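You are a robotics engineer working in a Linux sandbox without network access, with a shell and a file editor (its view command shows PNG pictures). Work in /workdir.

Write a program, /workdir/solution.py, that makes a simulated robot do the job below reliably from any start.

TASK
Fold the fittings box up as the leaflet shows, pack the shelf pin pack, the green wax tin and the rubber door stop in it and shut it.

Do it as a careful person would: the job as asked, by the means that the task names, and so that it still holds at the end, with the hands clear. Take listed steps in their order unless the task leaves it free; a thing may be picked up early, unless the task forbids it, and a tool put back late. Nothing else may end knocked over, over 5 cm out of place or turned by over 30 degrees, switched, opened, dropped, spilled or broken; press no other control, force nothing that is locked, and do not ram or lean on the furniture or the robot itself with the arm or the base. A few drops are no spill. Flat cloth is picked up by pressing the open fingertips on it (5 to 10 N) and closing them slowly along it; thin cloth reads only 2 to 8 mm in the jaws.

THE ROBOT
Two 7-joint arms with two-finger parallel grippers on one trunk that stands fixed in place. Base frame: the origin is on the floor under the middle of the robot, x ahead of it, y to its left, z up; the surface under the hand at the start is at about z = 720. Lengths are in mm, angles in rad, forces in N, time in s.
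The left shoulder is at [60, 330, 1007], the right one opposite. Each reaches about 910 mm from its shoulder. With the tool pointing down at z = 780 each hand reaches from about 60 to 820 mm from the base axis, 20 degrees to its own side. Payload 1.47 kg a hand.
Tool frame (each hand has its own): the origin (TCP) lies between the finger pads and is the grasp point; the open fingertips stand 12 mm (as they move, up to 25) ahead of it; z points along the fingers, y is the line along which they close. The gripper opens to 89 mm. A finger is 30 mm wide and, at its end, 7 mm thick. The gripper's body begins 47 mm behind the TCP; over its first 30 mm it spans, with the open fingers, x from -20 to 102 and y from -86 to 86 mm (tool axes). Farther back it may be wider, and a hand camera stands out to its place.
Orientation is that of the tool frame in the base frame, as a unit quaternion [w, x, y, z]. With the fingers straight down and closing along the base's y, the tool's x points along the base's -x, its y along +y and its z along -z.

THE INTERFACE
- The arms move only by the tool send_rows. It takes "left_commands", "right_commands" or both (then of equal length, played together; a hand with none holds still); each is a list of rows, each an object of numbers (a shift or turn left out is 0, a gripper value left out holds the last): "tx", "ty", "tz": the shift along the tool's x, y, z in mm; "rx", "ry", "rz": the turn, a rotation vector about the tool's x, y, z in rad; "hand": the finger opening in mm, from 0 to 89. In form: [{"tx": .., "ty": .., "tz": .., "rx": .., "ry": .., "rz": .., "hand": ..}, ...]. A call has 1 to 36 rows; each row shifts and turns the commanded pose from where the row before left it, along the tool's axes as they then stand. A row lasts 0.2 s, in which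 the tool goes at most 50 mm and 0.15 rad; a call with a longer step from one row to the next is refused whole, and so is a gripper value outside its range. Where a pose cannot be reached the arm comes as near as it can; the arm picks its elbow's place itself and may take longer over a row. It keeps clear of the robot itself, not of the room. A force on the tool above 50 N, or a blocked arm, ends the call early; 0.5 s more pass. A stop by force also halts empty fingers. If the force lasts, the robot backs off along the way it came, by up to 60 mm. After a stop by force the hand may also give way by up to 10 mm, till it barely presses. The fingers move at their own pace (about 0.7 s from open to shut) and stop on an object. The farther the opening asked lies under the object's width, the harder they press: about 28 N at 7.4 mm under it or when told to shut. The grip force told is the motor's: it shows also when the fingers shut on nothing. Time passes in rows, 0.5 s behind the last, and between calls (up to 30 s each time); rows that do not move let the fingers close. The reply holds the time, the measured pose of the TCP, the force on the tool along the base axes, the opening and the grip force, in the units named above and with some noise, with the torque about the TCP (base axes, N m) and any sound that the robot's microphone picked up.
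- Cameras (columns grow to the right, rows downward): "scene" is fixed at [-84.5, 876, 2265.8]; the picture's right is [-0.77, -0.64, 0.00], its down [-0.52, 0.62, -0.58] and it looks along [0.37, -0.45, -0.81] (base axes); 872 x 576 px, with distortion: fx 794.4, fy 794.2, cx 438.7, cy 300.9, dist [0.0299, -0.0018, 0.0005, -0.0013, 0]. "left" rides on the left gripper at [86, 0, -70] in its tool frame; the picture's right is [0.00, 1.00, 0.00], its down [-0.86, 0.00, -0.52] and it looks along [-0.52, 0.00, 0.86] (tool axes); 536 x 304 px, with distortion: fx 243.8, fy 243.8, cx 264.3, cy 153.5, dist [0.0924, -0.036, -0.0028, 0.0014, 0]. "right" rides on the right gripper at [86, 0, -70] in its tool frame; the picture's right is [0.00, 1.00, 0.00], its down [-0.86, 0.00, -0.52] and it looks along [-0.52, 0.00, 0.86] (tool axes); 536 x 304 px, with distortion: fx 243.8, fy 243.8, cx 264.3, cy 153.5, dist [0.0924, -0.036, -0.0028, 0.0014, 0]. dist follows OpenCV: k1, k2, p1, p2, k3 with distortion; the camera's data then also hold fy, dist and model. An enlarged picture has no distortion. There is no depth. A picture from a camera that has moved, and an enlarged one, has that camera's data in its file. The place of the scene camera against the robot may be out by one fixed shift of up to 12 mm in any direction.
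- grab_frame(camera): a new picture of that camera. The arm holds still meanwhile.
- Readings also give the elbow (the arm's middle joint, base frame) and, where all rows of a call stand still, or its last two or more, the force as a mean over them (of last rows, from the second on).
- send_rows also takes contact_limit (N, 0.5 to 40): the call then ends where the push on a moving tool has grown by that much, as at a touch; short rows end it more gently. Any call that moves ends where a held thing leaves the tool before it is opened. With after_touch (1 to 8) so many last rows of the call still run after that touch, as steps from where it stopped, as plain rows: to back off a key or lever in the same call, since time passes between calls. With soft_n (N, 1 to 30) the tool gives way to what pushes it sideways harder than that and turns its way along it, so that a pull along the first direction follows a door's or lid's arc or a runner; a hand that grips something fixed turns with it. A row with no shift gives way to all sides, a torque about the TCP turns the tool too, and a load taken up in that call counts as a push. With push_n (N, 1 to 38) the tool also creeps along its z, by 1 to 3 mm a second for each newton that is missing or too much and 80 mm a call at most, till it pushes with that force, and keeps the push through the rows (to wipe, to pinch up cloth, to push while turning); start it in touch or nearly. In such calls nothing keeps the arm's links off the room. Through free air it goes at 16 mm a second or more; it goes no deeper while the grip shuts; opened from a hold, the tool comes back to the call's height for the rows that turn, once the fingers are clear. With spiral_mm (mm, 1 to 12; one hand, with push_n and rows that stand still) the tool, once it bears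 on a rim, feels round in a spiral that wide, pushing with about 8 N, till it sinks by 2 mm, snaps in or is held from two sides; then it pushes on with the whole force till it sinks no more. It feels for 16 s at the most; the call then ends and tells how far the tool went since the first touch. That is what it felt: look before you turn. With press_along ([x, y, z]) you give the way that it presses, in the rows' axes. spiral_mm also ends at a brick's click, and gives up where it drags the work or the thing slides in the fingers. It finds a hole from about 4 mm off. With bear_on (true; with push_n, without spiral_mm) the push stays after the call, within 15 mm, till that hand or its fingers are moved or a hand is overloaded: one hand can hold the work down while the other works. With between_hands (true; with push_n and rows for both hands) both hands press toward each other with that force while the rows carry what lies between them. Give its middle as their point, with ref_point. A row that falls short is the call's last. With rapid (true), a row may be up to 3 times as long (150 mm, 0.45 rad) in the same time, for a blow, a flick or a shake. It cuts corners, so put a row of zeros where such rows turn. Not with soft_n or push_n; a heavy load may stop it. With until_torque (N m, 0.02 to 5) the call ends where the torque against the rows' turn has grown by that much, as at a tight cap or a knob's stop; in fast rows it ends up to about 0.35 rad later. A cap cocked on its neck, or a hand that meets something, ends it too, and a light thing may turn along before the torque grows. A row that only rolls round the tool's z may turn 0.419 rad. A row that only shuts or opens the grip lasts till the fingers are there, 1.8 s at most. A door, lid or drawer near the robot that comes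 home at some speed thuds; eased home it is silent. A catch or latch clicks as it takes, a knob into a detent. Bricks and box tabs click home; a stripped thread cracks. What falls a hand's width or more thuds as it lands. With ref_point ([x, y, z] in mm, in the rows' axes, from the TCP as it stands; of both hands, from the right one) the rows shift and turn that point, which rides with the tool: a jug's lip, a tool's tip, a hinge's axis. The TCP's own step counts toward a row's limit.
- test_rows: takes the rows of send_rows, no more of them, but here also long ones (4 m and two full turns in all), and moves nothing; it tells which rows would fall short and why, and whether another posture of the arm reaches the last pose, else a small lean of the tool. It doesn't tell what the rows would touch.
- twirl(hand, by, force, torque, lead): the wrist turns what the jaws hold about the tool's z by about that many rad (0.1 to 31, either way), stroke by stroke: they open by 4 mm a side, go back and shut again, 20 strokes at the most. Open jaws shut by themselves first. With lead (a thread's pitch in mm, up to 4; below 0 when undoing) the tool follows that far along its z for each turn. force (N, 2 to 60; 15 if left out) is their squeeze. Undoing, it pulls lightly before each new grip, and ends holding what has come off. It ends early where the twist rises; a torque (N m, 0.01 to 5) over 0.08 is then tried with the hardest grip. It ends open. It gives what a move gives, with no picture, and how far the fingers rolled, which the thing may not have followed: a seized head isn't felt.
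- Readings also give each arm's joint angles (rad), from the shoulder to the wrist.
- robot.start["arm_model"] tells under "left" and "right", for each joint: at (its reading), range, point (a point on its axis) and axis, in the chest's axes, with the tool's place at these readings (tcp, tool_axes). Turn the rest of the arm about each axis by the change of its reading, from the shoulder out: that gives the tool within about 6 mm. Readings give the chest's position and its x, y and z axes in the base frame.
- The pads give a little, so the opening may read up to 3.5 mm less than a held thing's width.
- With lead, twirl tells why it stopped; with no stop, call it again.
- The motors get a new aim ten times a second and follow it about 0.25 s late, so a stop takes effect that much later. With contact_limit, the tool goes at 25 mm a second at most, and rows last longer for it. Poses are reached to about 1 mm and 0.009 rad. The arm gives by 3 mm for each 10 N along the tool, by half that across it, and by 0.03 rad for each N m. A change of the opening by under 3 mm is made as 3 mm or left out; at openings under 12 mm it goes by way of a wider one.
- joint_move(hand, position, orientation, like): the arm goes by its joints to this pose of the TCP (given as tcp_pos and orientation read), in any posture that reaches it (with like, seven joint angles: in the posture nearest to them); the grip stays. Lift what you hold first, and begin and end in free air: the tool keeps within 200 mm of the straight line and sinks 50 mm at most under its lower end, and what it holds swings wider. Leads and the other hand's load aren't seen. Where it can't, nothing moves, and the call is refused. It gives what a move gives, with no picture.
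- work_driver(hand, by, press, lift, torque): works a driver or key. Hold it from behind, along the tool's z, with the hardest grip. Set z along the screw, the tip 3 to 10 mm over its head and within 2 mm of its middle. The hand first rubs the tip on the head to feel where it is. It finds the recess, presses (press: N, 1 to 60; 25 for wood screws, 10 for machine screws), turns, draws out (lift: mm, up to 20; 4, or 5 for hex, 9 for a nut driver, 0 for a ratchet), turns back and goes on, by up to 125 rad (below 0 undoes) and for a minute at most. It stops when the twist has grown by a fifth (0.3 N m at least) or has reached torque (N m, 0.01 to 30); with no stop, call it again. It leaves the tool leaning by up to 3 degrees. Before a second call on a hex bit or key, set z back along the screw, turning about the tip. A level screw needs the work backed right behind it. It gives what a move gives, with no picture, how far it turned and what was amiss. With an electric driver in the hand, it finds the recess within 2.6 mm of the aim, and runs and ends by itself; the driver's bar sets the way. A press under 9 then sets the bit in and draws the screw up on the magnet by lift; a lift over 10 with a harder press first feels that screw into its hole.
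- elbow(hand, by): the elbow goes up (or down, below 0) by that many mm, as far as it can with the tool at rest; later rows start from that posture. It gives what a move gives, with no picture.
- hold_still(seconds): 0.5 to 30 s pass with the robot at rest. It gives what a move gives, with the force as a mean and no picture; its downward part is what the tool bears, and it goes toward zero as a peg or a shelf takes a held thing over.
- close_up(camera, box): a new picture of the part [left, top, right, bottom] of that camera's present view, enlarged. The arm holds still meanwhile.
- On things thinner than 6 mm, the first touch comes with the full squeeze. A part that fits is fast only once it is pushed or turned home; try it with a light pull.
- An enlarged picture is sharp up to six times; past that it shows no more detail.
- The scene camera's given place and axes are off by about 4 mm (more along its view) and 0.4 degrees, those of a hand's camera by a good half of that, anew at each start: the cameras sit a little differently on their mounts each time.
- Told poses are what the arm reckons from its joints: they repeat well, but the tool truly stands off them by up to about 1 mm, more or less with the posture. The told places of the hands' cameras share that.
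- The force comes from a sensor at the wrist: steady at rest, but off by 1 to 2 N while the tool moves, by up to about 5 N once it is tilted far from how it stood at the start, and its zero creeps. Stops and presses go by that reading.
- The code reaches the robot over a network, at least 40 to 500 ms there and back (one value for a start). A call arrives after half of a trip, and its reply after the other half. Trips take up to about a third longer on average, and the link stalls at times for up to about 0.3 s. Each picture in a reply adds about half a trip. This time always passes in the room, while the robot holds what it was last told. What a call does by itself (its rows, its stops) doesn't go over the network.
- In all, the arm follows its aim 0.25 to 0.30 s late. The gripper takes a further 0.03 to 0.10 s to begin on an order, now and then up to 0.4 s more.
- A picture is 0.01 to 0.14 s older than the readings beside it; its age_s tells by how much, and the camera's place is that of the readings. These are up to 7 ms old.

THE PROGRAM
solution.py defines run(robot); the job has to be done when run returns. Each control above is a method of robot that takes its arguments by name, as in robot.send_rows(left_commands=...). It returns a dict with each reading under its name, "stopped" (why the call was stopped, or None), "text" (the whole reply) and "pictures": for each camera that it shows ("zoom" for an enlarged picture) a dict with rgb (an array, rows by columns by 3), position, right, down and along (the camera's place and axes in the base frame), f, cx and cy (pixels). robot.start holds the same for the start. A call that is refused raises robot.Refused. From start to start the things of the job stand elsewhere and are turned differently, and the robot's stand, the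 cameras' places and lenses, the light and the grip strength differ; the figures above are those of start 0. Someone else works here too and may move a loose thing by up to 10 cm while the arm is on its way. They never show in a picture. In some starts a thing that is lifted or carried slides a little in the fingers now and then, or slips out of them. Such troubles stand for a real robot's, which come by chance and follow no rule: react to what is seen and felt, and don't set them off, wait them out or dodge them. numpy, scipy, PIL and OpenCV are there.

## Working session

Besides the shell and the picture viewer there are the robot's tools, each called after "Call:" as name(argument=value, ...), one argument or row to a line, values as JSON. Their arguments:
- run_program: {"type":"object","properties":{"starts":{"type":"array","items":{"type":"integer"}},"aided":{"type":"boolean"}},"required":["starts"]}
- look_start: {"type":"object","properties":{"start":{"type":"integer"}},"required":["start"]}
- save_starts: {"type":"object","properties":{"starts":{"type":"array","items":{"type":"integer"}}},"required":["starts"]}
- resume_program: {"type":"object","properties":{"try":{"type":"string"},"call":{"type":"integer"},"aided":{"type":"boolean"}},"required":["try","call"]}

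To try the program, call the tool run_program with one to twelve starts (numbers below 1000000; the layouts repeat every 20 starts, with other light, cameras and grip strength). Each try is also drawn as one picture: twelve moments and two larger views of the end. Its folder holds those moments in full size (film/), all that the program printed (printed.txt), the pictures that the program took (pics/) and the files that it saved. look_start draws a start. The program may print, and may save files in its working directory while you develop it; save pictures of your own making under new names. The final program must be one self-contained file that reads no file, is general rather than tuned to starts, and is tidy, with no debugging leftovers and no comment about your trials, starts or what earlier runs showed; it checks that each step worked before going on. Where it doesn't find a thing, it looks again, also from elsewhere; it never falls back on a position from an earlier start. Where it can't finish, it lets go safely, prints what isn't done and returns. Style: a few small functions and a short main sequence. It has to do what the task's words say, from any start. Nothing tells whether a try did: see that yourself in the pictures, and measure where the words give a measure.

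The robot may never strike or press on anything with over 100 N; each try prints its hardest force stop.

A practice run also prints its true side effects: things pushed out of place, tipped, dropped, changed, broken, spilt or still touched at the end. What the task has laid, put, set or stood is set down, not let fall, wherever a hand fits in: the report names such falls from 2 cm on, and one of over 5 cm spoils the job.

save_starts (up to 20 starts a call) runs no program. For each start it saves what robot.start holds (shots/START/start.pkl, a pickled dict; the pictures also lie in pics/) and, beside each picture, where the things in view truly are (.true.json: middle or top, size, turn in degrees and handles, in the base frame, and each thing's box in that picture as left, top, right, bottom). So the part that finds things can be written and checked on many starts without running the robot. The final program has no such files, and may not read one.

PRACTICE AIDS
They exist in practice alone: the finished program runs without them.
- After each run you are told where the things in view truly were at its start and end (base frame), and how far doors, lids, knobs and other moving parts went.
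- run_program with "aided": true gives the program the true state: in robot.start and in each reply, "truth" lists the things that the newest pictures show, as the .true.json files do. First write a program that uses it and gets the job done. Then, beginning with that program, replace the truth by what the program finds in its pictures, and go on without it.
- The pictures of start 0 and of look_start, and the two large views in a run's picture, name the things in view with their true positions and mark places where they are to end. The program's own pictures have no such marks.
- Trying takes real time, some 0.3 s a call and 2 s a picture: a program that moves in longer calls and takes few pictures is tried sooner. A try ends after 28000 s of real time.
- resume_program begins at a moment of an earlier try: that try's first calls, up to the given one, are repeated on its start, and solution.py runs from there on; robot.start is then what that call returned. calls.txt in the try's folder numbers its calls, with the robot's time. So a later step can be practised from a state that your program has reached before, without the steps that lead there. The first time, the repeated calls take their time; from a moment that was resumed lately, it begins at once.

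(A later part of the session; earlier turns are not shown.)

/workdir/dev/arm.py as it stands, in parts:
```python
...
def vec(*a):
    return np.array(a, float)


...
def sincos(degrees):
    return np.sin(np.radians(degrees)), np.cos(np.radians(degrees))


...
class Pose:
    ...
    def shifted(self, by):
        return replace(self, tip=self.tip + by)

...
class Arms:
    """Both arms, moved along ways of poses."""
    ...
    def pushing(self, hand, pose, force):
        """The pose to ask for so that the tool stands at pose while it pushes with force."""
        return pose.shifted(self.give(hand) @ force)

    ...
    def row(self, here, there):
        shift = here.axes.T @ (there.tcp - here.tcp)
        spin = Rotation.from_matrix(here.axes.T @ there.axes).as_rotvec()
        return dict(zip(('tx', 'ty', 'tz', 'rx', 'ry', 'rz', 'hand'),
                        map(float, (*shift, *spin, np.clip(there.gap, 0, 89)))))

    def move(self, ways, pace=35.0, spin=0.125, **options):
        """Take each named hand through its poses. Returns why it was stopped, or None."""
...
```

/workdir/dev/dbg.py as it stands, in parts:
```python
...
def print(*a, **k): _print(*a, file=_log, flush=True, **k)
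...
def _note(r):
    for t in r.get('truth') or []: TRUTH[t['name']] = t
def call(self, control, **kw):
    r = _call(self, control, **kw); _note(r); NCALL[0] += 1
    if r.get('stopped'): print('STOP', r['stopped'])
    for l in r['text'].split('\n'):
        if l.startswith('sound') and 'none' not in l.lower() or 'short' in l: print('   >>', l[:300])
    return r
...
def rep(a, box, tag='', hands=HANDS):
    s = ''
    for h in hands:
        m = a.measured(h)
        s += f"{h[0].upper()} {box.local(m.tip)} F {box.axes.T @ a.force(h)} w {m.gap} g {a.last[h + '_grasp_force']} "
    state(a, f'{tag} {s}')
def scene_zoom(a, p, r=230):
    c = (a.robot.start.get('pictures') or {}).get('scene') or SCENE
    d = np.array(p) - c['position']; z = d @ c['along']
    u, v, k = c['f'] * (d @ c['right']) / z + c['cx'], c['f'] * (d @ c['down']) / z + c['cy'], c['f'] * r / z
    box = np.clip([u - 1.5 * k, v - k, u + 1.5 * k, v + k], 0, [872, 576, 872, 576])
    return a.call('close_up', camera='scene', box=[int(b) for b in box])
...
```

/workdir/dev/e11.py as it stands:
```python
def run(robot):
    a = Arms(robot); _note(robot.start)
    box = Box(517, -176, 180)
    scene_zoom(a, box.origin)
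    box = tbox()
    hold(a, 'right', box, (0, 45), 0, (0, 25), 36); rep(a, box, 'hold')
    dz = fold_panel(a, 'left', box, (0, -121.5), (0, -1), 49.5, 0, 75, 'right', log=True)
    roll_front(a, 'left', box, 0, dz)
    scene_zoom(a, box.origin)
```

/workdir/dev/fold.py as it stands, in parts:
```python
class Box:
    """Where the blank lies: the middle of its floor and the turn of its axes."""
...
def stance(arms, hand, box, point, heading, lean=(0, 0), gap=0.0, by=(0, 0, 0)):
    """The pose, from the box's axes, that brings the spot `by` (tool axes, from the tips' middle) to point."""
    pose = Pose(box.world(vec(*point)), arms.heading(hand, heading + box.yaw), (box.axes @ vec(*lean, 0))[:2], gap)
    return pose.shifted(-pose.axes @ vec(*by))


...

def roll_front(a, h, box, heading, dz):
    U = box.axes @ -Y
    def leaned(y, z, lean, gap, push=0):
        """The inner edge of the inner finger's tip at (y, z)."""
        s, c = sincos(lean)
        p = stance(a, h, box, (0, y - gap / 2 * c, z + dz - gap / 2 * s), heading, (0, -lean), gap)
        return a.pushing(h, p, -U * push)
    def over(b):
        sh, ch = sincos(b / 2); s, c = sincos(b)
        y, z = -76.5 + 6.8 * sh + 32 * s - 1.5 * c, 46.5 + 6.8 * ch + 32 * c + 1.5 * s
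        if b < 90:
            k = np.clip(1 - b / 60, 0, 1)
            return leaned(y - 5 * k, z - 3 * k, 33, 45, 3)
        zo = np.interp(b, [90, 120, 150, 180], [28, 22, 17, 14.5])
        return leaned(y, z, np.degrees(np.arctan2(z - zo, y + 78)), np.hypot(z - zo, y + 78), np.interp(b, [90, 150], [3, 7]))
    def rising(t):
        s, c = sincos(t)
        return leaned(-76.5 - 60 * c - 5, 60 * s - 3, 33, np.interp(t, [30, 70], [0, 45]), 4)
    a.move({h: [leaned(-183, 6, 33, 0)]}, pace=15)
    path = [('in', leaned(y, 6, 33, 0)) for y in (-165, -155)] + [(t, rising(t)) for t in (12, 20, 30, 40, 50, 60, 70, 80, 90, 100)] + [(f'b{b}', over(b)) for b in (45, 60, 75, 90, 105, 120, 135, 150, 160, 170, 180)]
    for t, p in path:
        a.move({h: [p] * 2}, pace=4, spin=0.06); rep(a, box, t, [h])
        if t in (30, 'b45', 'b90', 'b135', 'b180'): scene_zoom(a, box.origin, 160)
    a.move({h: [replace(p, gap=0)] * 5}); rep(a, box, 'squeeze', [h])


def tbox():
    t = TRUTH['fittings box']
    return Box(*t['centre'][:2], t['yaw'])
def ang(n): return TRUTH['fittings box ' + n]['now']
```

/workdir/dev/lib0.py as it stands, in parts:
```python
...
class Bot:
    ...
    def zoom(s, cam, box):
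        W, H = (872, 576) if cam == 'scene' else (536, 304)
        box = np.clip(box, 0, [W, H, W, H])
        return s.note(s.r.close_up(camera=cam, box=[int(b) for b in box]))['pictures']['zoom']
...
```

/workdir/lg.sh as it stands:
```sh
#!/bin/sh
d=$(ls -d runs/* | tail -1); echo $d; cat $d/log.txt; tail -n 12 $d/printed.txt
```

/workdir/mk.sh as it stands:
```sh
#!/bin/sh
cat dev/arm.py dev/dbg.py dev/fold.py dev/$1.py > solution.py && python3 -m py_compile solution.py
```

Call:
resume_program(
  try="027_start1",
  call=119,
  aided=true,
)

```text
start 1: the program crashed; ended at 276 s after 6 calls; force stops 0; side effects: fb box front is still touched; fb box inner is still touched; picture: runs/030_start1/film.png
truly, at the start (base frame, mm): fittings box middle [538.0, -135.0, 722.0], turned -157.0 degrees; shelf pin pack middle [634.0, 244.0, 733.0], turned 9.0 degrees; fittings box inside top [539.0, -136.0, 723.0], turned -157.0 degrees; green wax tin middle [458.0, 93.0, 732.0], turned -17.0 degrees; rubber door stop middle [559.0, 119.0, 735.0], turned -4.0 degrees; fittings box right side middle [424.0, -184.0, 722.0], turned to -0.0 degrees (shut 90.0, open 0.0); fittings box inner wall middle [478.0, 3.0, 722.0], turned to 0.0 degrees (shut 90.0, open 0.0); watch cushion middle [433.0, 370.0, 737.0], turned -90.0 degrees; fittings box right front ear middle [384.0, -91.0, 722.0], turned to -0.0 degrees (shut 90.0, open 0.0); fittings box right back ear middle [464.0, -275.0, 722.0], turned to 0.0 degrees (shut 90.0, open 0.0); watch cushion middle [513.0, 370.0, 737.0], turned -90.0 degrees; fittings box wall top middle [488.0, -20.0, 722.0], turned to 0.0 degrees (shut 90.0, open 0.0); fittings box front wall middle [498.0, -44.0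, 722.0], turned to -0.0 degrees (shut 90.0, open 0.0); fittings box back wall middle [577.0, -226.0, 722.0], turned to -0.1 degrees (shut 90.0, open 0.0); watch cushion middle [593.0, 370.0, 737.0], turned -90.0 degrees; fittings box left front ear middle [611.0, 8.0, 722.0], turned to -0.0 degrees (shut 90.0, open 0.0)
truly, at the end (base frame, mm): fittings box middle [519.0, -174.0, 723.0], turned 180.0 degrees; fittings box inside top [519.0, -176.0, 724.0], turned 180.0 degrees; green wax tin middle [458.0, 93.0, 732.0], turned -17.0 degrees; fittings box wall top middle [520.0, -102.0, 771.0], turned to 54.5 degrees (shut 90.0, open 0.0); fittings box inner wall middle [519.0, -106.0, 750.0], turned to 120.8 degrees (shut 90.0, open 0.0); fittings box front wall middle [519.0, -98.0, 746.0], turned to 90.5 degrees (shut 90.0, open 0.0); fittings box left front ear middle [593.0, -102.0, 747.0], turned to 89.9 degrees (shut 90.0, open 0.0); fittings box right side middle [417.0, -174.0, 746.0], turned to 87.9 degrees (shut 90.0, open 0.0); fittings box left back ear middle [595.0, -248.0, 745.0], turned to 90.0 degrees (shut 90.0, open 0.0); fittings box left side middle [621.0, -175.0, 745.0], turned to 87.8 degrees (shut 90.0, open 0.0); fittings box back wall middle [518.0, -274.0, 722.0], turned to 0.2 degrees (shut 90.0, open 0.0); fittings box right back ear middle [441.0, -250.0, 746.0], turned to 83.5 degrees (shut 90.0, open 0.0); fittings box lid middle [518.0, -368.0, 722.0], turned to 0.2 degrees (shut 90.0, open 0.0); fittings box left lid wing middle [632.0, -371.0, 722.0], turned to 0.0 degrees (shut 90.0, open 0.0); fittings box right lid wing middle [403.0, -370.0, 722.0], turned to 0.0 degrees (shut 90.0, open 0.0); fittings box lid flap middle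 [517.0, -457.0, 722.0], turned to 0.0 degrees (shut 90.0, open 0.0)
truly, parts that move: fittings box right side turns from 90 (shut) to 0 (open) degrees: -0 at the start, -0 to 87.9 on the way, 87.9 at the end; fittings box inner wall turns from 90 (shut) to 0 (open) degrees: 0 at the start, 0 to 123.5 on the way, 120.8 at the end; fittings box right front ear turns from 90 (shut) to 0 (open) degrees: -0 at the start, -0 to -0 on the way, -0 at the end; fittings box right back ear turns from 90 (shut) to 0 (open) degrees: 0 at the start, 0 to 83.5 on the way, 83.5 at the end; fittings box wall top turns from 90 (shut) to 0 (open) degrees: 0 at the start, 0 to 56 on the way, 54.5 at the end; fittings box front wall turns from 90 (shut) to 0 (open) degrees: -0 at the start, -0 to 90.7 on the way, 90.5 at the end; fittings box back wall turns from 90 (shut) to 0 (open) degrees: -0.1 at the start, -0.1 to 0.2 on the way, 0.2 at the end; fittings box left front ear turns from 90 (shut) to 0 (open) degrees: -0 at the start, -0 to 89.9 on the way, 89.9 at the end
Traceback (most recent call last):
  File "solution.py", line 416, in run
    travel(a, {'right': top.shifted(Z * 10)})
    ~~~~~~^^^^^^^^^^^^^^^^^^^^^^^^^^^^^^^^^^^
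  File "solution.py", line 261, in travel
    if arms.move(ways):
       ~~~~~~~~~^^^^^^
  File "solution.py", line 168, in move
    self.check_reached(hand)
    ~~~~~~~~~~~~~~~~~~^^^^^^
  File "solution.py", line 185, in check_reached
    raise Trouble(f'the {hand} hand cannot reach {aim.tip.round()}')
<run_path>.Trouble: the right hand cannot reach [ 587. -112.  830.]
```

```bash
cd /workdir && ./lg.sh | cut -c1-260; ls runs/030_start1/pics
```

```text
runs/030_start1
relaxed L [  1.2 -71.   16.9] F [1.3 2.  0.3] w 12.2 g 11.3 R [ 0.9 45.7  3.5] F [ 2.   2.7 36.1] w 0.0 g 21.2  [2] t 267.7 box [518.0, -176.0, 721.0] -180.0 0 | front_wall=90.6 inner_wall=123.5 Lback_ear=90.0 Lside=87.7 Rback_ear=83.5 Rside=87.8 wall_top=49.0
relaxed L [ -0.  -71.2  17.7] F [1.9 1.6 0. ] w 11.2 g 8.2 R [ 1.  46.3  4.8] F [-1.6 -1.1  5.8] w 0.0 g 20.6  [3] t 270.0 box [518.0, -177.0, 722.0] -180.0 0 | inner_wall=122.0 wall_top=52.7
upright L [ -0.9 -73.6  18.4] F [ 0.2 -0.1  0.1] w 11.2 g 5.5 R [ 2.4 48.3 81.3] F [ 1.   0.9 -0.2] w 0.0 g 20.8  [5] t 273.4 box [519.0, -174.0, 723.0] 180.0 0 | inner_wall=120.8 wall_top=54.5
   >> right hand out of reach, approached as far as the arm can: row 11 (row 11: the arm would meet the other arm; short by 4.0 mm and 0.122 rad)
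  File "solution.py", line 416, in run
    travel(a, {'right': top.shifted(Z * 10)})
    ~~~~~~^^^^^^^^^^^^^^^^^^^^^^^^^^^^^^^^^^^
  File "solution.py", line 261, in travel
    if arms.move(ways):
       ~~~~~~~~~^^^^^^
  File "solution.py", line 168, in move
    self.check_reached(hand)
    ~~~~~~~~~~~~~~~~~~^^^^^^
  File "solution.py", line 185, in check_reached
    raise Trouble(f'the {hand} hand cannot reach {aim.tip.round()}')
<run_path>.Trouble: the right hand cannot reach [ 587. -112.  830.]
156_zoom.json
156_zoom.png
```

```bash
cd /workdir && cat >> dev/dbg.py <<'EOF'
def probe(a, ways):
    rows = {h + '_commands': [a.row(p, q) for p, q in zip([a.aim[h]] + w, w)] for h, w in ways.items()}
    return a.robot.test_rows(**rows)['text']
EOF
cat > dev/e13.py <<'EOF'
def run(robot):
    a = Arms(robot); _note(robot.start)
    box = Box(518, -176, 180)
    for lx, lh, ll in ((55, 0, (0, 0)), (55, 0, (12, 0)), (55, 0, (0, -15)), (-55, 180, (0, 0)), (-55, 180, (0, -15))):
        sg = np.sign(lx)
        for rx, rh, rl in ((70, 90, (0, 0)), (70, 90, (20, 0)), (70, 90, (15, 15)), (70, 90, (0, 20)), (50, 90, (15, 15)), (50, 90, (0, 20)), (30, 90, (15, 15))):
            L = stance(a, 'left', box, (lx, -73, 16), lh, ll, 10)
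            R = stance(a, 'right', box, (-sg * rx, -73, 48), rh, (-sg * rl[0], rl[1]))
            t = probe(a, {'left': [L.shifted(Z * 60), L, L], 'right': [R.shifted(box.axes @ vec(0, 140, 40)), R.shifted(box.axes @ vec(0, 140, 40)), R]})
            print(lx, lh, ll, '|', rx, rh, rl, '|', t[:260].replace('\n', ' '))
EOF
./mk.sh e13
```

```text
(no output)
```

Call:
resume_program(
  try="024_start1",
  call=66,
  aided=true,
)

```text
start 1: the program ran to its end; ended at 197 s after 35 calls; force stops 0; side effects: none; picture: runs/031_start1/film.png
truly, at the start (base frame, mm): fittings box middle [538.0, -135.0, 722.0], turned -157.0 degrees; shelf pin pack middle [634.0, 244.0, 733.0], turned 9.0 degrees; fittings box inside top [539.0, -136.0, 723.0], turned -157.0 degrees; green wax tin middle [458.0, 93.0, 732.0], turned -17.0 degrees; rubber door stop middle [559.0, 119.0, 735.0], turned -4.0 degrees; fittings box right side middle [424.0, -184.0, 722.0], turned to -0.0 degrees (shut 90.0, open 0.0); fittings box inner wall middle [478.0, 3.0, 722.0], turned to 0.0 degrees (shut 90.0, open 0.0); watch cushion middle [433.0, 370.0, 737.0], turned -90.0 degrees; fittings box right front ear middle [384.0, -91.0, 722.0], turned to -0.0 degrees (shut 90.0, open 0.0); fittings box right back ear middle [464.0, -275.0, 722.0], turned to 0.0 degrees (shut 90.0, open 0.0); watch cushion middle [513.0, 370.0, 737.0], turned -90.0 degrees; fittings box wall top middle [488.0, -20.0, 722.0], turned to 0.0 degrees (shut 90.0, open 0.0); fittings box front wall middle [498.0, -44.0, 722.0], turned to -0.0 degrees (shut 90.0, open 0.0); fittings box back wall middle [577.0, -226.0, 722.0], turned to -0.1 degrees (shut 90.0, open 0.0); watch cushion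 middle [593.0, 370.0, 737.0], turned -90.0 degrees; fittings box left front ear middle [611.0, 8.0, 722.0], turned to -0.0 degrees (shut 90.0, open 0.0)
truly, at the end (base frame, mm): fittings box middle [517.0, -176.0, 722.0], turned -180.0 degrees; shelf pin pack middle [634.0, 244.0, 733.0], turned 9.0 degrees; fittings box inside top [517.0, -177.0, 723.0], turned -180.0 degrees; green wax tin middle [458.0, 93.0, 732.0], turned -17.0 degrees; rubber door stop middle [559.0, 119.0, 735.0], turned -4.0 degrees; fittings box back wall middle [518.0, -275.0, 722.0], turned to -0.0 degrees (shut 90.0, open 0.0); fittings box right back ear middle [441.0, -252.0, 745.0], turned to 83.5 degrees (shut 90.0, open 0.0); fittings box left back ear middle [596.0, -248.0, 746.0], turned to 90.0 degrees (shut 90.0, open 0.0); fittings box inner wall middle [516.0, -25.0, 721.0], turned to 0.0 degrees (shut 90.0, open 0.0); fittings box wall top middle [517.0, -50.0, 722.0], turned to 0.0 degrees (shut 90.0, open 0.0); fittings box front wall middle [517.0, -76.0, 722.0], turned to -0.0 degrees (shut 90.0, open 0.0); fittings box right front ear middle [443.0, -102.0, 745.0], turned to 87.6 degrees (shut 90.0, open 0.0); fittings box right side middle [415.0, -176.0, 744.0], turned to 87.1 degrees (shut 90.0, open 0.0); fittings box lid middle [519.0, -369.0, 721.0], turned to 0.0 degrees (shut 90.0, open 0.0); fittings box left side middle [621.0, -175.0, 744.0], turned to 85.9 degrees (shut 90.0, open 0.0); fittings box left front ear middle [592.0, -103.0, 746.0], turned to 91.6 degrees (shut 90.0, open 0.0)
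truly, parts that move: fittings box right side turns from 90 (shut) to 0 (open) degrees: -0 at the start, -0 to 87.1 on the way, 87.1 at the end; fittings box inner wall turns from 90 (shut) to 0 (open) degrees: 0 at the start, 0 to 0 on the way, 0 at the end; fittings box right front ear turns from 90 (shut) to 0 (open) degrees: -0 at the start, -0 to 87.6 on the way, 87.6 at the end; fittings box right back ear turns from 90 (shut) to 0 (open) degrees: 0 at the start, 0 to 83.5 on the way, 83.5 at the end; fittings box wall top turns from 90 (shut) to 0 (open) degrees: 0 at the start, 0 to 0 on the way, 0 at the end; fittings box front wall turns from 90 (shut) to 0 (open) degrees: -0 at the start, -0 to -0 on the way, -0 at the end; fittings box back wall turns from 90 (shut) to 0 (open) degrees: -0.1 at the start, -0.1 to -0 on the way, -0 at the end; fittings box left front ear turns from 90 (shut) to 0 (open) degrees: -0 at the start, -0 to 91.6 on the way, 91.6 at the end
```

```bash
cd /workdir && ./lg.sh | cut -c1-230
```

```text
runs/031_start1
55 0 (0, 0) | 70 90 (0, 0) | right hand would fall short: row 1, 2, 3 (row 1: joint 7 at its end (1 is at the shoulder); short by 37.0 mm and 0.785 rad; another posture of the arm reaches the last pose)
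55 0 (0, 0) | 70 90 (20, 0) | right hand would fall short: row 1, 2, 3 (row 1: joint 2, 7 at its end (1 is at the shoulder); short by 43.0 mm and 0.768 rad; another posture of the arm reaches the last pose)
55 0 (0, 0) | 70 90 (15, 15) | right hand would fall short: row 1, 2, 3 (row 1: joint 2, 7 at its end (1 is at the shoulder); short by 42.0 mm and 0.803 rad; another posture of the arm reaches the last pose)
55 0 (0, 0) | 70 90 (0, 20) | right hand would fall short: row 1, 2, 3 (row 1: joint 2, 7 at its end (1 is at the shoulder); short by 39.0 mm and 0.803 rad; another posture of the arm reaches the last pose)
55 0 (0, 0) | 50 90 (15, 15) | right hand would fall short: row 1, 2, 3 (row 1: joint 7 at its end (1 is at the shoulder); short by 32.0 mm and 0.785 rad; another posture of the arm reaches the last pose)
55 0 (0, 0) | 50 90 (0, 20) | right hand would fall short: row 1, 2, 3 (row 1: joint 2, 7 at its end (1 is at the shoulder); short by 29.0 mm and 0.803 rad; another posture of the arm reaches the last pose)
55 0 (0, 0) | 30 90 (15, 15) | right hand would fall short: row 1, 2, 3 (row 1: joint 2, 7 at its end (1 is at the shoulder); short by 23.0 mm and 0.768 rad; another posture of the arm reaches the last pose)
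55 0 (12, 0) | 70 90 (0, 0) | right hand would fall short: row 1, 2, 3 (row 1: joint 7 at its end (1 is at the shoulder); short by 37.0 mm and 0.785 rad; another posture of the arm reaches the last pose)
55 0 (12, 0) | 70 90 (20, 0) | right hand would fall short: row 1, 2, 3 (row 1: joint 2, 7 at its end (1 is at the shoulder); short by 43.0 mm and 0.768 rad; another posture of the arm reaches the last pose)
55 0 (12, 0) | 70 90 (15, 15) | right hand would fall short: row 1, 2, 3 (row 1: joint 2, 7 at its end (1 is at the shoulder); short by 42.0 mm and 0.803 rad; another posture of the arm reaches the last pose)
55 0 (12, 0) | 70 90 (0, 20) | right hand would fall short: row 1, 2, 3 (row 1: joint 2, 7 at its end (1 is at the shoulder); short by 39.0 mm and 0.803 rad; another posture of the arm reaches the last pose)
55 0 (12, 0) | 50 90 (15, 15) | right hand would fall short: row 1, 2, 3 (row 1: joint 7 at its end (1 is at the shoulder); short by 32.0 mm and 0.785 rad; another posture of the arm reaches the last pose)
55 0 (12, 0) | 50 90 (0, 20) | right hand would fall short: row 1, 2, 3 (row 1: joint 2, 7 at its end (1 is at the shoulder); short by 29.0 mm and 0.803 rad; another posture of the arm reaches the last pose)
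55 0 (12, 0) | 30 90 (15, 15) | right hand would fall short: row 1, 2, 3 (row 1: joint 2, 7 at its end (1 is at the shoulder); short by 23.0 mm and 0.768 rad; another posture of the arm reaches the last pose)
55 0 (0, -15) | 70 90 (0, 0) | right hand would fall short: row 1, 2, 3 (row 1: joint 7 at its end (1 is at the shoulder); short by 37.0 mm and 0.785 rad; another posture of the arm reaches the last pose)
55 0 (0, -15) | 70 90 (20, 0) | right hand would fall short: row 1, 2, 3 (row 1: joint 2, 7 at its end (1 is at the shoulder); short by 43.0 mm and 0.768 rad; another posture of the arm reaches the last pose)
55 0 (0, -15) | 70 90 (15, 15) | right hand would fall short: row 1, 2, 3 (row 1: joint 2, 7 at its end (1 is at the shoulder); short by 42.0 mm and 0.803 rad; another posture of the arm reaches the last pose)
55 0 (0, -15) | 70 90 (0, 20) | right hand would fall short: row 1, 2, 3 (row 1: joint 2, 7 at its end (1 is at the shoulder); short by 39.0 mm and 0.803 rad; another posture of the arm reaches the last pose)
55 0 (0, -15) | 50 90 (15, 15) | right hand would fall short: row 1, 2, 3 (row 1: joint 7 at its end (1 is at the shoulder); short by 32.0 mm and 0.785 rad; another posture of the arm reaches the last pose)
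55 0 (0, -15) | 50 90 (0, 20) | right hand would fall short: row 1, 2, 3 (row 1: joint 2, 7 at its end (1 is at the shoulder); short by 29.0 mm and 0.803 rad; another posture of the arm reaches the last pose)
55 0 (0, -15) | 30 90 (15, 15) | right hand would fall short: row 1, 2, 3 (row 1: joint 2, 7 at its end (1 is at the shoulder); short by 23.0 mm and 0.768 rad; another posture of the arm reaches the last pose)
-55 180 (0, 0) | 70 90 (0, 0) | right hand would fall short: row 1, 2, 3 (row 1: joint 2, 7 at its end (1 is at the shoulder); short by 27.0 mm and 0.628 rad; another posture of the arm reaches the last pose)
-55 180 (0, 0) | 70 90 (20, 0) | right hand would fall short: row 1, 2, 3 (row 1: joint 7 at its end (1 is at the shoulder); short by 28.0 mm and 0.611 rad; another posture of the arm reaches the last pose)
-55 180 (0, 0) | 70 90 (15, 15) | right hand would fall short: row 1, 2, 3 (row 1: joint 2, 7 at its end (1 is at the shoulder); short by 33.0 mm and 0.716 rad; another posture of the arm reaches the last pose)
-55 180 (0, 0) | 70 90 (0, 20) | right hand would fall short: row 1, 2, 3 (row 1: joint 2, 7 at its end (1 is at the shoulder); short by 31.0 mm and 0.716 rad; another posture of the arm reaches the last pose)
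-55 180 (0, 0) | 50 90 (15, 15) | right hand would fall short: row 1, 2, 3 (row 1: joint 7 at its end (1 is at the shoulder); short by 26.0 mm and 0.733 rad; another posture of the arm reaches the last pose)
-55 180 (0, 0) | 50 90 (0, 20) | right hand would fall short: row 1, 2, 3 (row 1: joint 2, 7 at its end (1 is at the shoulder); short by 24.0 mm and 0.733 rad; another posture of the arm reaches the last pose)
-55 180 (0, 0) | 30 90 (15, 15) | right hand would fall short: row 1, 2, 3 (row 1: joint 7 at its end (1 is at the shoulder); short by 19.0 mm and 0.75 rad; another posture of the arm reaches the last pose)
-55 180 (0, -15) | 70 90 (0, 0) | right hand would fall short: row 1, 2, 3 (row 1: joint 2, 7 at its end (1 is at the shoulder); short by 27.0 mm and 0.628 rad; another posture of the arm reaches the last pose)
-55 180 (0, -15) | 70 90 (20, 0) | right hand would fall short: row 1, 2, 3 (row 1: joint 7 at its end (1 is at the shoulder); short by 28.0 mm and 0.611 rad; another posture of the arm reaches the last pose)
-55 180 (0, -15) | 70 90 (15, 15) | right hand would fall short: row 1, 2, 3 (row 1: joint 2, 7 at its end (1 is at the shoulder); short by 33.0 mm and 0.716 rad; another posture of the arm reaches the last pose)
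-55 180 (0, -15) | 70 90 (0, 20) | right hand would fall short: row 1, 2, 3 (row 1: joint 2, 7 at its end (1 is at the shoulder); short by 31.0 mm and 0.716 rad; another posture of the arm reaches the last pose)
-55 180 (0, -15) | 50 90 (15, 15) | right hand would fall short: row 1, 2, 3 (row 1: joint 7 at its end (1 is at the shoulder); short by 26.0 mm and 0.733 rad; another posture of the arm reaches the last pose)
-55 180 (0, -15) | 50 90 (0, 20) | right hand would fall short: row 1, 2, 3 (row 1: joint 2, 7 at its end (1 is at the shoulder); short by 24.0 mm and 0.733 rad; another posture of the arm reaches the last pose)
-55 180 (0, -15) | 30 90 (15, 15) | right hand would fall short: row 1, 2, 3 (row 1: joint 7 at its end (1 is at the shoulder); short by 19.0 mm and 0.75 rad; another posture of the arm reaches the last pose)
```

```bash
cd /workdir && python3 - <<'EOF'
s = open('dev/fold.py').read()
i = s.index("    def rising(t):"); j = s.index('def tbox')
new = '''    def rising(t, gap=0):
        s, c = sincos(t)
        return leaned(-76.5 - 60 * c - 5, 60 * s - 3, 33, gap, 4)
    def top(z, F): return a.pushing(h, leaned(-71, z, 0, 0), -Z * F - U * 2)
    a.move({h: [leaned(-183, 6, 33, 0)]}, pace=15)
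    a.move({h: [leaned(-155, 6, 33, 0)] + [rising(t) for t in range(12, 91, 13)]}, pace=5); rep(a, box, 'rising', [h])
    path = [('a', leaned(-73, 60, 20, 0, 4)), ('b', leaned(-71, 60, 0, 0, 4)), (5, top(57, 5)), (12, top(54, 12)), (20, top(52, 20)), (28, top(50, 28)), (35, top(48, 35)), (38, top(48, 38))]
    for t, p in path:
        a.move({h: [p] * 2}, pace=3, spin=0.06); rep(a, box, t, [h])
    scene_zoom(a, box.origin, 160)
    a.move({h: [top(53, 0), top(62, 0), leaned(-80, 72, 20, 0), leaned(-100, 72, 33, 20), leaned(-115, 70, 33, 45)]}, pace=5); rep(a, box, 'back', [h])
    for t, p in [(f'b{b}', over(b)) for b in (20, 45, 60, 75, 90, 105, 120, 135, 150, 160, 170, 180)]:
        a.move({h: [p] * 2}, pace=4, spin=0.06); rep(a, box, t, [h])
        if t in ('b90', 'b180'): scene_zoom(a, box.origin, 160)
    a.move({h: [replace(p, gap=0)] * 5}); rep(a, box, 'squeeze', [h])
    a.move({h: [replace(p, gap=0).shifted(-Z * 4)] * 3}, pace=2); rep(a, box, 'pull', [h])
    a.move({h: [stance(a, h, box, (0, -73, 16), heading, gap=30)] * 3 + [stance(a, h, box, (0, -73, 100), heading, gap=30)]}, pace=8); rep(a, box, 'off', [h])


'''
open('dev/fold.py','w').write(s[:i]+new+s[j:])
EOF
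sed -i 's/, log=True)/)/' dev/e11.py; ./mk.sh e11
```

```text
(no output)
```

Call:
resume_program(
  try="024_start1",
  call=66,
  aided=true,
)

```text
start 1: the program ran to its end; ended at 275 s after 46 calls; force stops 0; side effects: fb box is still touched; picture: runs/032_start1/film.png
truly, at the start (base frame, mm): fittings box middle [538.0, -135.0, 722.0], turned -157.0 degrees; shelf pin pack middle [634.0, 244.0, 733.0], turned 9.0 degrees; fittings box inside top [539.0, -136.0, 723.0], turned -157.0 degrees; green wax tin middle [458.0, 93.0, 732.0], turned -17.0 degrees; rubber door stop middle [559.0, 119.0, 735.0], turned -4.0 degrees; fittings box right side middle [424.0, -184.0, 722.0], turned to -0.0 degrees (shut 90.0, open 0.0); fittings box inner wall middle [478.0, 3.0, 722.0], turned to 0.0 degrees (shut 90.0, open 0.0); watch cushion middle [433.0, 370.0, 737.0], turned -90.0 degrees; fittings box right front ear middle [384.0, -91.0, 722.0], turned to -0.0 degrees (shut 90.0, open 0.0); fittings box right back ear middle [464.0, -275.0, 722.0], turned to 0.0 degrees (shut 90.0, open 0.0); watch cushion middle [513.0, 370.0, 737.0], turned -90.0 degrees; fittings box wall top middle [488.0, -20.0, 722.0], turned to 0.0 degrees (shut 90.0, open 0.0); fittings box front wall middle [498.0, -44.0, 722.0], turned to -0.0 degrees (shut 90.0, open 0.0); fittings box back wall middle [577.0, -226.0, 722.0], turned to -0.1 degrees (shut 90.0, open 0.0); watch cushion middle [593.0, 370.0, 737.0], turned -90.0 degrees; fittings box left front ear middle [611.0, 8.0, 722.0], turned to -0.0 degrees (shut 90.0, open 0.0)
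truly, at the end (base frame, mm): fittings box middle [518.0, -175.0, 721.0], turned -179.0 degrees; shelf pin pack middle [634.0, 244.0, 733.0], turned 9.0 degrees; fittings box inside top [518.0, -177.0, 723.0], turned -179.0 degrees; green wax tin middle [458.0, 93.0, 732.0], turned -17.0 degrees; rubber door stop middle [559.0, 119.0, 735.0], turned -4.0 degrees; fittings box back wall middle [519.0, -274.0, 721.0], turned to 0.0 degrees (shut 90.0, open 0.0); fittings box inner wall middle [517.0, -87.0, 779.0], turned to 39.8 degrees (shut 90.0, open 0.0); fittings box left back ear middle [595.0, -248.0, 744.0], turned to 90.0 degrees (shut 90.0, open 0.0); fittings box right back ear middle [442.0, -252.0, 744.0], turned to 83.5 degrees (shut 90.0, open 0.0); fittings box wall top middle [517.0, -71.0, 760.0], turned to 43.3 degrees (shut 90.0, open 0.0); fittings box front wall middle [517.0, -84.0, 739.0], turned to 51.8 degrees (shut 90.0, open 0.0); fittings box right side middle [416.0, -176.0, 744.0], turned to 89.5 degrees (shut 90.0, open 0.0); fittings box left side middle [619.0, -174.0, 744.0], turned to 89.6 degrees (shut 90.0, open 0.0); fittings box right front ear middle [444.0, -101.0, 744.0], turned to 87.6 degrees (shut 90.0, open 0.0); fittings box left front ear middle [590.0, -101.0, 744.0], turned to 89.0 degrees (shut 90.0, open 0.0); fittings box lid middle [520.0, -368.0, 721.0], turned to -0.0 degrees (shut 90.0, open 0.0)
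truly, parts that move: fittings box right side turns from 90 (shut) to 0 (open) degrees: -0 at the start, -0 to 89.5 on the way, 89.5 at the end; fittings box inner wall turns from 90 (shut) to 0 (open) degrees: 0 at the start, 0 to 68.4 on the way, 39.8 at the end; fittings box right front ear turns from 90 (shut) to 0 (open) degrees: -0 at the start, -0 to 90.1 on the way, 87.6 at the end; fittings box right back ear turns from 90 (shut) to 0 (open) degrees: 0 at the start, 0 to 83.5 on the way, 83.5 at the end; fittings box wall top turns from 90 (shut) to 0 (open) degrees: 0 at the start, 0 to 82.1 on the way, 43.3 at the end; fittings box front wall turns from 90 (shut) to 0 (open) degrees: -0 at the start, -0 to 90.6 on the way, 51.8 at the end; fittings box back wall turns from 90 (shut) to 0 (open) degrees: -0.1 at the start, -0.1 to -0 on the way, 0 at the end; fittings box left front ear turns from 90 (shut) to 0 (open) degrees: -0 at the start, -0 to 91.6 on the way, 89 at the end
```

```bash
cd /workdir && ./lg.sh | cut -c1-260 | sed 's/ R \[ *0\.[0-9] 4[0-9][^|]*\] t / t /'
```

```text
runs/032_start1
hold L [   3.  -186.   108.3] F [ 0.1 -0.   0.1] w 0.0 g 22.4 t 199.7 box [517.0, -176.0, 721.0] -180.0 0 | Lback_ear=90.0 Lfront_ear=91.6 Lside=85.9 Rback_ear=83.5 Rfront_ear=87.6 Rside=87.1
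down L [   0.5 -182.9    0. ] F [ 0.1 -0.4  2.6] w 0.0 g 22.4 t 204.5 box [517.0, -176.0, 721.0] -180.0 0 | 
press L [  -0.4 -176.9   -0.1] F [ -1.5 -12.    2.3] w 0.0 g 21.8 t 208.3 box [517.0, -176.0, 721.0] -180.0 0 | 
press L [  -0.4 -176.4    0. ] F [  0.5 -15.4   3.7] w 0.0 g 22.4 t 209.6 box [517.0, -176.0, 721.0] -180.0 0 | 
45 L [  -0.7 -164.6   30.6] F [ -0.2 -13.9   6. ] w 0.0 g 22.6 t 213.3 box [518.0, -176.0, 721.0] -180.0 0 | inner_wall=19.3 wall_top=22.5
75 L [  -1.  -140.3   44.3] F [ 2.5 -6.2 10.9] w 0.0 g 22.3 t 215.6 box [518.0, -176.0, 721.0] -180.0 0 | inner_wall=61.8 wall_top=19.0
off L [  -0.8 -186.8   15.4] F [ 0.2 -0.   0.1] w 0.0 g 22.9 t 217.9 box [518.0, -176.0, 721.0] -180.0 0 | inner_wall=26.5 wall_top=6.9
rising L [  0.  -78.9  58. ] F [ 0.2 -2.3  0.6] w 0.0 g 22.5  [17] t 226.7 box [518.0, -176.0, 721.0] -180.0 0 | front_wall=84.8 inner_wall=34.5 Rfront_ear=89.0 wall_top=12.2
a L [  0.1 -70.9  60.8] F [ 0.2 -2.4  0.5] w 0.0 g 22.4  [18] t 228.6 box [518.0, -176.0, 721.0] -180.0 0 | front_wall=90.5 Rfront_ear=90.1
b L [ -0.2 -68.7  61.8] F [ 0.4 -3.3  2.9] w 0.0 g 22.6  [19] t 230.7 box [518.0, -176.0, 721.0] -180.0 0 | inner_wall=38.6 wall_top=14.7
5 L [ -0.3 -67.4  60.1] F [ 0.2 -0.8  7.1] w 0.0 g 23.0  [20] t 232.2 box [518.0, -176.0, 721.0] -180.0 0 | inner_wall=45.0 wall_top=15.9
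12 L [ -0.2 -66.   56.9] F [-0.9  0.9 10.6] w 0.0 g 22.7  [21] t 233.7 box [518.0, -176.0, 721.0] -180.0 0 | inner_wall=54.4 wall_top=19.3
20 L [ -0.2 -65.6  54.4] F [-1.8  1.7 16. ] w 0.0 g 21.6  [22] t 235.2 box [518.0, -176.0, 721.0] -180.0 0 | front_wall=89.3 inner_wall=62.9 Rfront_ear=89.5 wall_top=24.6
28 L [ -0.1 -67.   48. ] F [-1.   0.6 17.4] w 0.0 g 22.9  [23] t 236.7 box [518.0, -176.0, 721.0] -180.0 0 | front_wall=83.5 inner_wall=52.7 Lfront_ear=88.8 Lside=86.5 Rfront_ear=88.9 wall_top=65.6
35 L [ -0.2 -65.9  46. ] F [-1.6  2.6 21.1] w 0.0 g 22.5  [24] t 238.2 box [518.0, -176.0, 721.0] -180.0 0 | front_wall=84.4 inner_wall=50.3 Lside=88.6 Rside=88.6 wall_top=76.8
38 L [ -0.3 -65.4  44.9] F [-3.1  3.6 21.7] w 0.0 g 22.7  [25] t 239.3 box [518.0, -176.0, 721.0] -180.0 0 | front_wall=85.0 inner_wall=48.7 Lside=89.5 Rside=89.5 wall_top=82.0
back L [  -0.5 -133.3   57.1] F [ 0.4 -0.1 -0.2] w 44.8 g 0.1  [27] t 245.6 box [518.0, -176.0, 721.0] -180.0 0 | front_wall=51.0 inner_wall=32.4 Rfront_ear=87.6 wall_top=42.6
b20 L [ -0.5 -85.8  69.9] F [ 0.3 -0.4 -0.4] w 44.8 g 0.0  [28] t 249.3 box [518.0, -176.0, 721.0] -180.0 0 | 
b45 L [ -0.8 -71.3  64.6] F [ 1.8 -2.   3.3] w 44.8 g 0.6  [29] t 251.2 box [518.0, -176.0, 721.0] -180.0 0 | front_wall=55.1 inner_wall=35.8 wall_top=56.5
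b60 L [ -0.9 -63.9  59.7] F [ 1.  -1.9  2.9] w 45.5 g 0.3  [30] t 252.7 box [518.0, -176.0, 721.0] -180.0 0 | front_wall=67.8 inner_wall=36.4 wall_top=61.0
b75 L [ -0.9 -59.6  51.7] F [ 1.6 -1.8  2.8] w 46.5 g 0.3  [31] t 254.2 box [518.0, -176.0, 721.0] -180.0 0 | front_wall=77.5 Rfront_ear=88.8 wall_top=59.0
b90 L [ -1.  -57.2  43.7] F [ 1.  -1.5  5. ] w 47.6 g 1.3  [32] t 255.7 box [518.0, -176.0, 721.0] -180.0 0 | front_wall=83.9 wall_top=56.7
b105 L [ -1.2 -55.8  38.5] F [ 0.4 -1.1  5.3] w 44.4 g 0.6  [34] t 257.2 box [518.0, -176.0, 721.0] -180.0 0 | front_wall=88.2 inner_wall=39.1 Lfront_ear=89.5 Rfront_ear=89.5 wall_top=61.7
b120 L [ -1.5 -57.4  33.4] F [ 0.7 -1.2  5.7] w 40.2 g 0.4  [35] t 259.0 box [518.0, -176.0, 721.0] -180.0 0 | front_wall=90.5 inner_wall=42.3 Lfront_ear=90.4 wall_top=70.3
STOP stopped in row 3 (left hand): the held thing left the tool; the commanded pose is now the measured one
b135 L [ -2.  -57.4  28.8] F [-3.1  1.5  8.4] w 33.6 g 0.6  [37] t 262.4 box [518.0, -176.0, 721.0] -180.0 0 | front_wall=83.4 inner_wall=49.6 Lfront_ear=89.2 wall_top=78.0
b150 L [ -0.6 -57.7  26.2] F [-1.3  3.9  9.7] w 27.6 g 1.0  [38] t 264.3 box [518.0, -176.0, 721.0] -180.0 0 | front_wall=84.5 inner_wall=60.0 wall_top=74.9
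b160 L [ -0.4 -58.7  25. ] F [-2.8  6.   9.6] w 27.6 g 19.5  [39] t 265.6 box [518.0, -176.0, 721.0] -180.0 0 | front_wall=85.2 inner_wall=64.6 wall_top=74.3
b170 L [ -0.5 -59.6  24.1] F [-2.4  8.3 10.1] w 27.6 g 19.9  [40] t 266.9 box [518.0, -176.0, 721.0] -180.0 0 | inner_wall=67.3
b180 L [ -0.4 -60.3  23.8] F [-4.3 11.9  8.5] w 27.6 g 19.1  [41] t 267.9 box [518.0, -176.0, 721.0] -179.0 0 | front_wall=85.9 inner_wall=68.4
squeeze L [ -0.3 -60.4  23.7] F [-3.6  9.9 10.9] w 27.6 g 19.0  [43] t 269.9 box [518.0, -175.0, 721.0] -179.0 0 | wall_top=74.9
pull L [ -0.3 -60.3  23.6] F [-1.6  7.8 15.6] w 27.6 g 19.3  [44] t 271.6 box [518.0, -175.0, 721.0] -179.0 0 | inner_wall=67.1 wall_top=76.1
off L [  0.7 -74.1  97.3] F [ 0.5 -0.1 -0.5] w 29.7 g 0.0  [45] t 275.1 box [518.0, -175.0, 721.0] -179.0 0 | front_wall=51.8 inner_wall=39.8 Rfront_ear=87.6 wall_top=43.3
```

```bash
cd /workdir && ls runs/032_start1/pics/*zoom.png && python3 -c "
from PIL import Image
import glob
f=sorted(glob.glob('runs/032_start1/pics/*zoom.png'))[1:]
im=[Image.open(x).crop((200,60,700,480)) for x in f]
W=Image.new('RGB',(1000,840))
for i,m in enumerate(im[:4]): W.paste(m,((i%2)*500,(i//2)*420))
W.save('/tmp/m.png')"
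```

```text
runs/032_start1/pics/095_zoom.png
runs/032_start1/pics/124_zoom.png
runs/032_start1/pics/132_zoom.png
runs/032_start1/pics/142_zoom.png
runs/032_start1/pics/146_zoom.png
```

View /tmp/m.png

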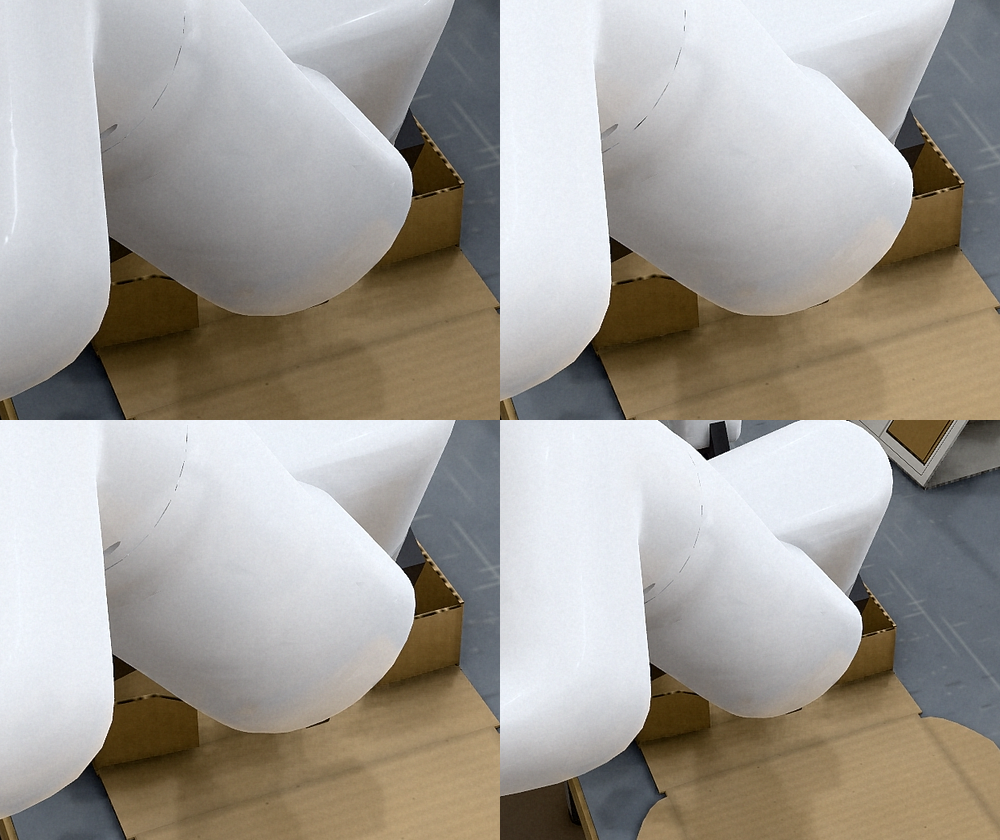

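```bash
cd /workdir && cat > dev/e13.py <<'EOF'
def run(robot):
    a = Arms(robot); _note(robot.start)
    a.call('grab_frame', camera='left')
    a.call('close_up', camera='left', box=[130, 100, 400, 304])
    print(a.last['text'])
EOF
./mk.sh e13
```

```text
(no output)
```

Call:
resume_program(
  try="032_start1",
  call=98,
  aided=true,
)

```text
start 1: the program ran to its end; ended at 256 s after 2 calls; force stops 0; side effects: fb box is still touched; fb box inner is still touched; fb box roll is still touched; picture: runs/033_start1/film.png
truly, at the start (base frame, mm): fittings box middle [538.0, -135.0, 722.0], turned -157.0 degrees; shelf pin pack middle [634.0, 244.0, 733.0], turned 9.0 degrees; fittings box inside top [539.0, -136.0, 723.0], turned -157.0 degrees; green wax tin middle [458.0, 93.0, 732.0], turned -17.0 degrees; rubber door stop middle [559.0, 119.0, 735.0], turned -4.0 degrees; fittings box right side middle [424.0, -184.0, 722.0], turned to -0.0 degrees (shut 90.0, open 0.0); fittings box inner wall middle [478.0, 3.0, 722.0], turned to 0.0 degrees (shut 90.0, open 0.0); watch cushion middle [433.0, 370.0, 737.0], turned -90.0 degrees; fittings box right front ear middle [384.0, -91.0, 722.0], turned to -0.0 degrees (shut 90.0, open 0.0); fittings box right back ear middle [464.0, -275.0, 722.0], turned to 0.0 degrees (shut 90.0, open 0.0); watch cushion middle [513.0, 370.0, 737.0], turned -90.0 degrees; fittings box wall top middle [488.0, -20.0, 722.0], turned to 0.0 degrees (shut 90.0, open 0.0); fittings box front wall middle [498.0, -44.0, 722.0], turned to -0.0 degrees (shut 90.0, open 0.0); fittings box back wall middle [577.0, -226.0, 722.0], turned to -0.1 degrees (shut 90.0, open 0.0); watch cushion middle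 [593.0, 370.0, 737.0], turned -90.0 degrees; fittings box left front ear middle [611.0, 8.0, 722.0], turned to -0.0 degrees (shut 90.0, open 0.0)
truly, at the end (base frame, mm): fittings box middle [518.0, -176.0, 721.0], turned -180.0 degrees; shelf pin pack middle [634.0, 244.0, 733.0], turned 9.0 degrees; fittings box inside top [518.0, -178.0, 723.0], turned -180.0 degrees; fittings box wall top middle [517.0, -97.0, 769.0], turned to 56.7 degrees (shut 90.0, open 0.0); fittings box inner wall middle [517.0, -122.0, 772.0], turned to 36.3 degrees (shut 90.0, open 0.0); fittings box front wall middle [517.0, -97.0, 744.0], turned to 83.9 degrees (shut 90.0, open 0.0); fittings box back wall middle [518.0, -275.0, 721.0], turned to 0.0 degrees (shut 90.0, open 0.0); fittings box right back ear middle [442.0, -252.0, 744.0], turned to 83.5 degrees (shut 90.0, open 0.0); fittings box left back ear middle [594.0, -248.0, 744.0], turned to 90.0 degrees (shut 90.0, open 0.0); fittings box left front ear middle [590.0, -102.0, 744.0], turned to 89.2 degrees (shut 90.0, open 0.0); fittings box right front ear middle [444.0, -103.0, 744.0], turned to 89.2 degrees (shut 90.0, open 0.0); fittings box left side middle [619.0, -175.0, 744.0], turned to 89.5 degrees (shut 90.0, open 0.0); fittings box lid middle [519.0, -369.0, 721.0], turned to -0.0 degrees (shut 90.0, open 0.0); fittings box right lid wing middle [405.0, -373.0, 722.0], turned to 0.0 degrees (shut 90.0, open 0.0); fittings box left lid wing middle [633.0, -371.0, 722.0], turned to 0.0 degrees (shut 90.0, open 0.0); fittings box lid flap middle [520.0, -459.0, 721.0], turned to 0.0 degrees (shut 90.0, open 0.0)
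truly, parts that move: fittings box right side turns from 90 (shut) to 0 (open) degrees: -0 at the start, -0 to 89.5 on the way, 89.4 at the end; fittings box inner wall turns from 90 (shut) to 0 (open) degrees: 0 at the start, 0 to 62.9 on the way, 36.3 at the end; fittings box right front ear turns from 90 (shut) to 0 (open) degrees: -0 at the start, -0 to 90.1 on the way, 89.2 at the end; fittings box right back ear turns from 90 (shut) to 0 (open) degrees: 0 at the start, 0 to 83.5 on the way, 83.5 at the end; fittings box wall top turns from 90 (shut) to 0 (open) degrees: 0 at the start, 0 to 82.1 on the way, 56.7 at the end; fittings box front wall turns from 90 (shut) to 0 (open) degrees: -0 at the start, -0 to 90.6 on the way, 83.9 at the end; fittings box back wall turns from 90 (shut) to 0 (open) degrees: -0.1 at the start, -0.1 to -0 on the way, 0 at the end; fittings box left front ear turns from 90 (shut) to 0 (open) degrees: -0 at the start, -0 to 91.6 on the way, 89.2 at the end
```

```bash
cd /workdir && ls runs/033_start1/pics; cp $(ls runs/033_start1/pics/*zoom.png | tail -1) /tmp/m.png
```

```text
133_left.json
133_left.png
134_zoom.json
134_zoom.png
```

View /tmp/m.png

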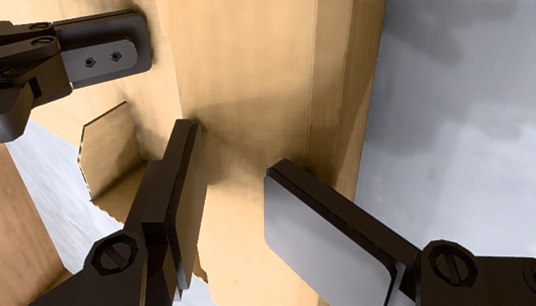

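```bash
cd /workdir && python3 - <<'EOF'
s = open('dev/fold.py').read()
i = s.index("def roll_front"); j = s.index('def tbox')
new = '''def roll_front(a, h, box, heading, dz):
    U = box.axes @ -Y
    def leaned(y, z, lean, gap=0, push=0, down=0):
        """The pad edge of the outer fingertip at (y, z)."""
        s, c = sincos(lean)
        p = stance(a, h, box, (0, y + gap / 2 * c, z + dz + gap / 2 * s), heading, (0, -lean), gap)
        return a.pushing(h, p, -U * push - Z * down)
    def rising(t):
        s, c = sincos(t)
        return leaned(-81.5 - 60 * c, 60 * s - 3, 33, 0, 4)
    def backing(t):
        s, c = sincos(t)
        return leaned(-76.5 - 20 * c - 1.5 * s, 1.5 + 20 * s - 1.5 * c, 45, 85, 6)
    def over(b):
        sh, ch = sincos(b / 2); s, c = sincos(b)
        y, z = 1.5 + 6.8 * sh + 32 * s - 1.5 * c, 46.5 + 6.8 * ch + 32 * c + 1.5 * s
        zo = np.interp(b, [90, 120, 150, 180], [20, 19, 16, 14.5])
        return leaned(-78, zo, np.degrees(np.arctan2(z - zo, y)), np.hypot(z - zo, y), 7, np.interp(b, [70, 90, 180], [0, 4, 0]))
    a.move({h: [leaned(-183, 6, 33)]}, pace=15)
    a.move({h: [leaned(-155, 6, 33)] + [rising(t) for t in range(12, 91, 13)]}, pace=5); rep(a, box, 'rising', [h])
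    path = [('a', leaned(-74, 60, 20, 0, 3)), ('b', leaned(-74, 59, 0, 0, 3)), (12, leaned(-74, 53, 0, 0, 1, 12)), (20, leaned(-74, 50, 0, 0, 1, 20)), (28, leaned(-74, 48, 0, 0, 1, 28)), (34, leaned(-74, 48, 0, 0, 1, 34))]
    for t, p in path:
        a.move({h: [p] * 2}, pace=3, spin=0.06); rep(a, box, t, [h])
    a.move({h: [leaned(-74, 53, 0), leaned(-76, 62, 0), leaned(-90, 80, 0), leaned(-125, 80, 25, 85), leaned(-125, 35, 45, 85)]}, pace=8); rep(a, box, 'back', [h])
    for t, p in [('low', leaned(-108, 17, 45, 85))] + [(t, backing(t)) for t in (55, 75, 90)] + [(f'b{b}', over(b)) for b in (70, 90, 105, 120, 135, 150, 160, 170, 180)]:
        a.move({h: [p] * 2}, pace=4, spin=0.06); rep(a, box, t, [h])
        if t in ('b90', 'b180'): a.call('close_up', camera=h, box=[130, 100, 400, 304])
    a.move({h: [replace(p, gap=0)] * 5}); rep(a, box, 'squeeze', [h])
    a.move({h: [replace(p, gap=0).shifted(-Z * 6)] * 3}, pace=2); rep(a, box, 'pull', [h])
    a.call('close_up', camera=h, box=[130, 100, 400, 304])
    a.move({h: [stance(a, h, box, (0, -73, 16), heading, gap=30)] * 3 + [stance(a, h, box, (0, -73, 100), heading, gap=30)]}, pace=8); rep(a, box, 'off', [h])


'''
open('dev/fold.py','w').write(s[:i]+new+s[j:])
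EOF
./mk.sh e11
```

```text
(no output)
```

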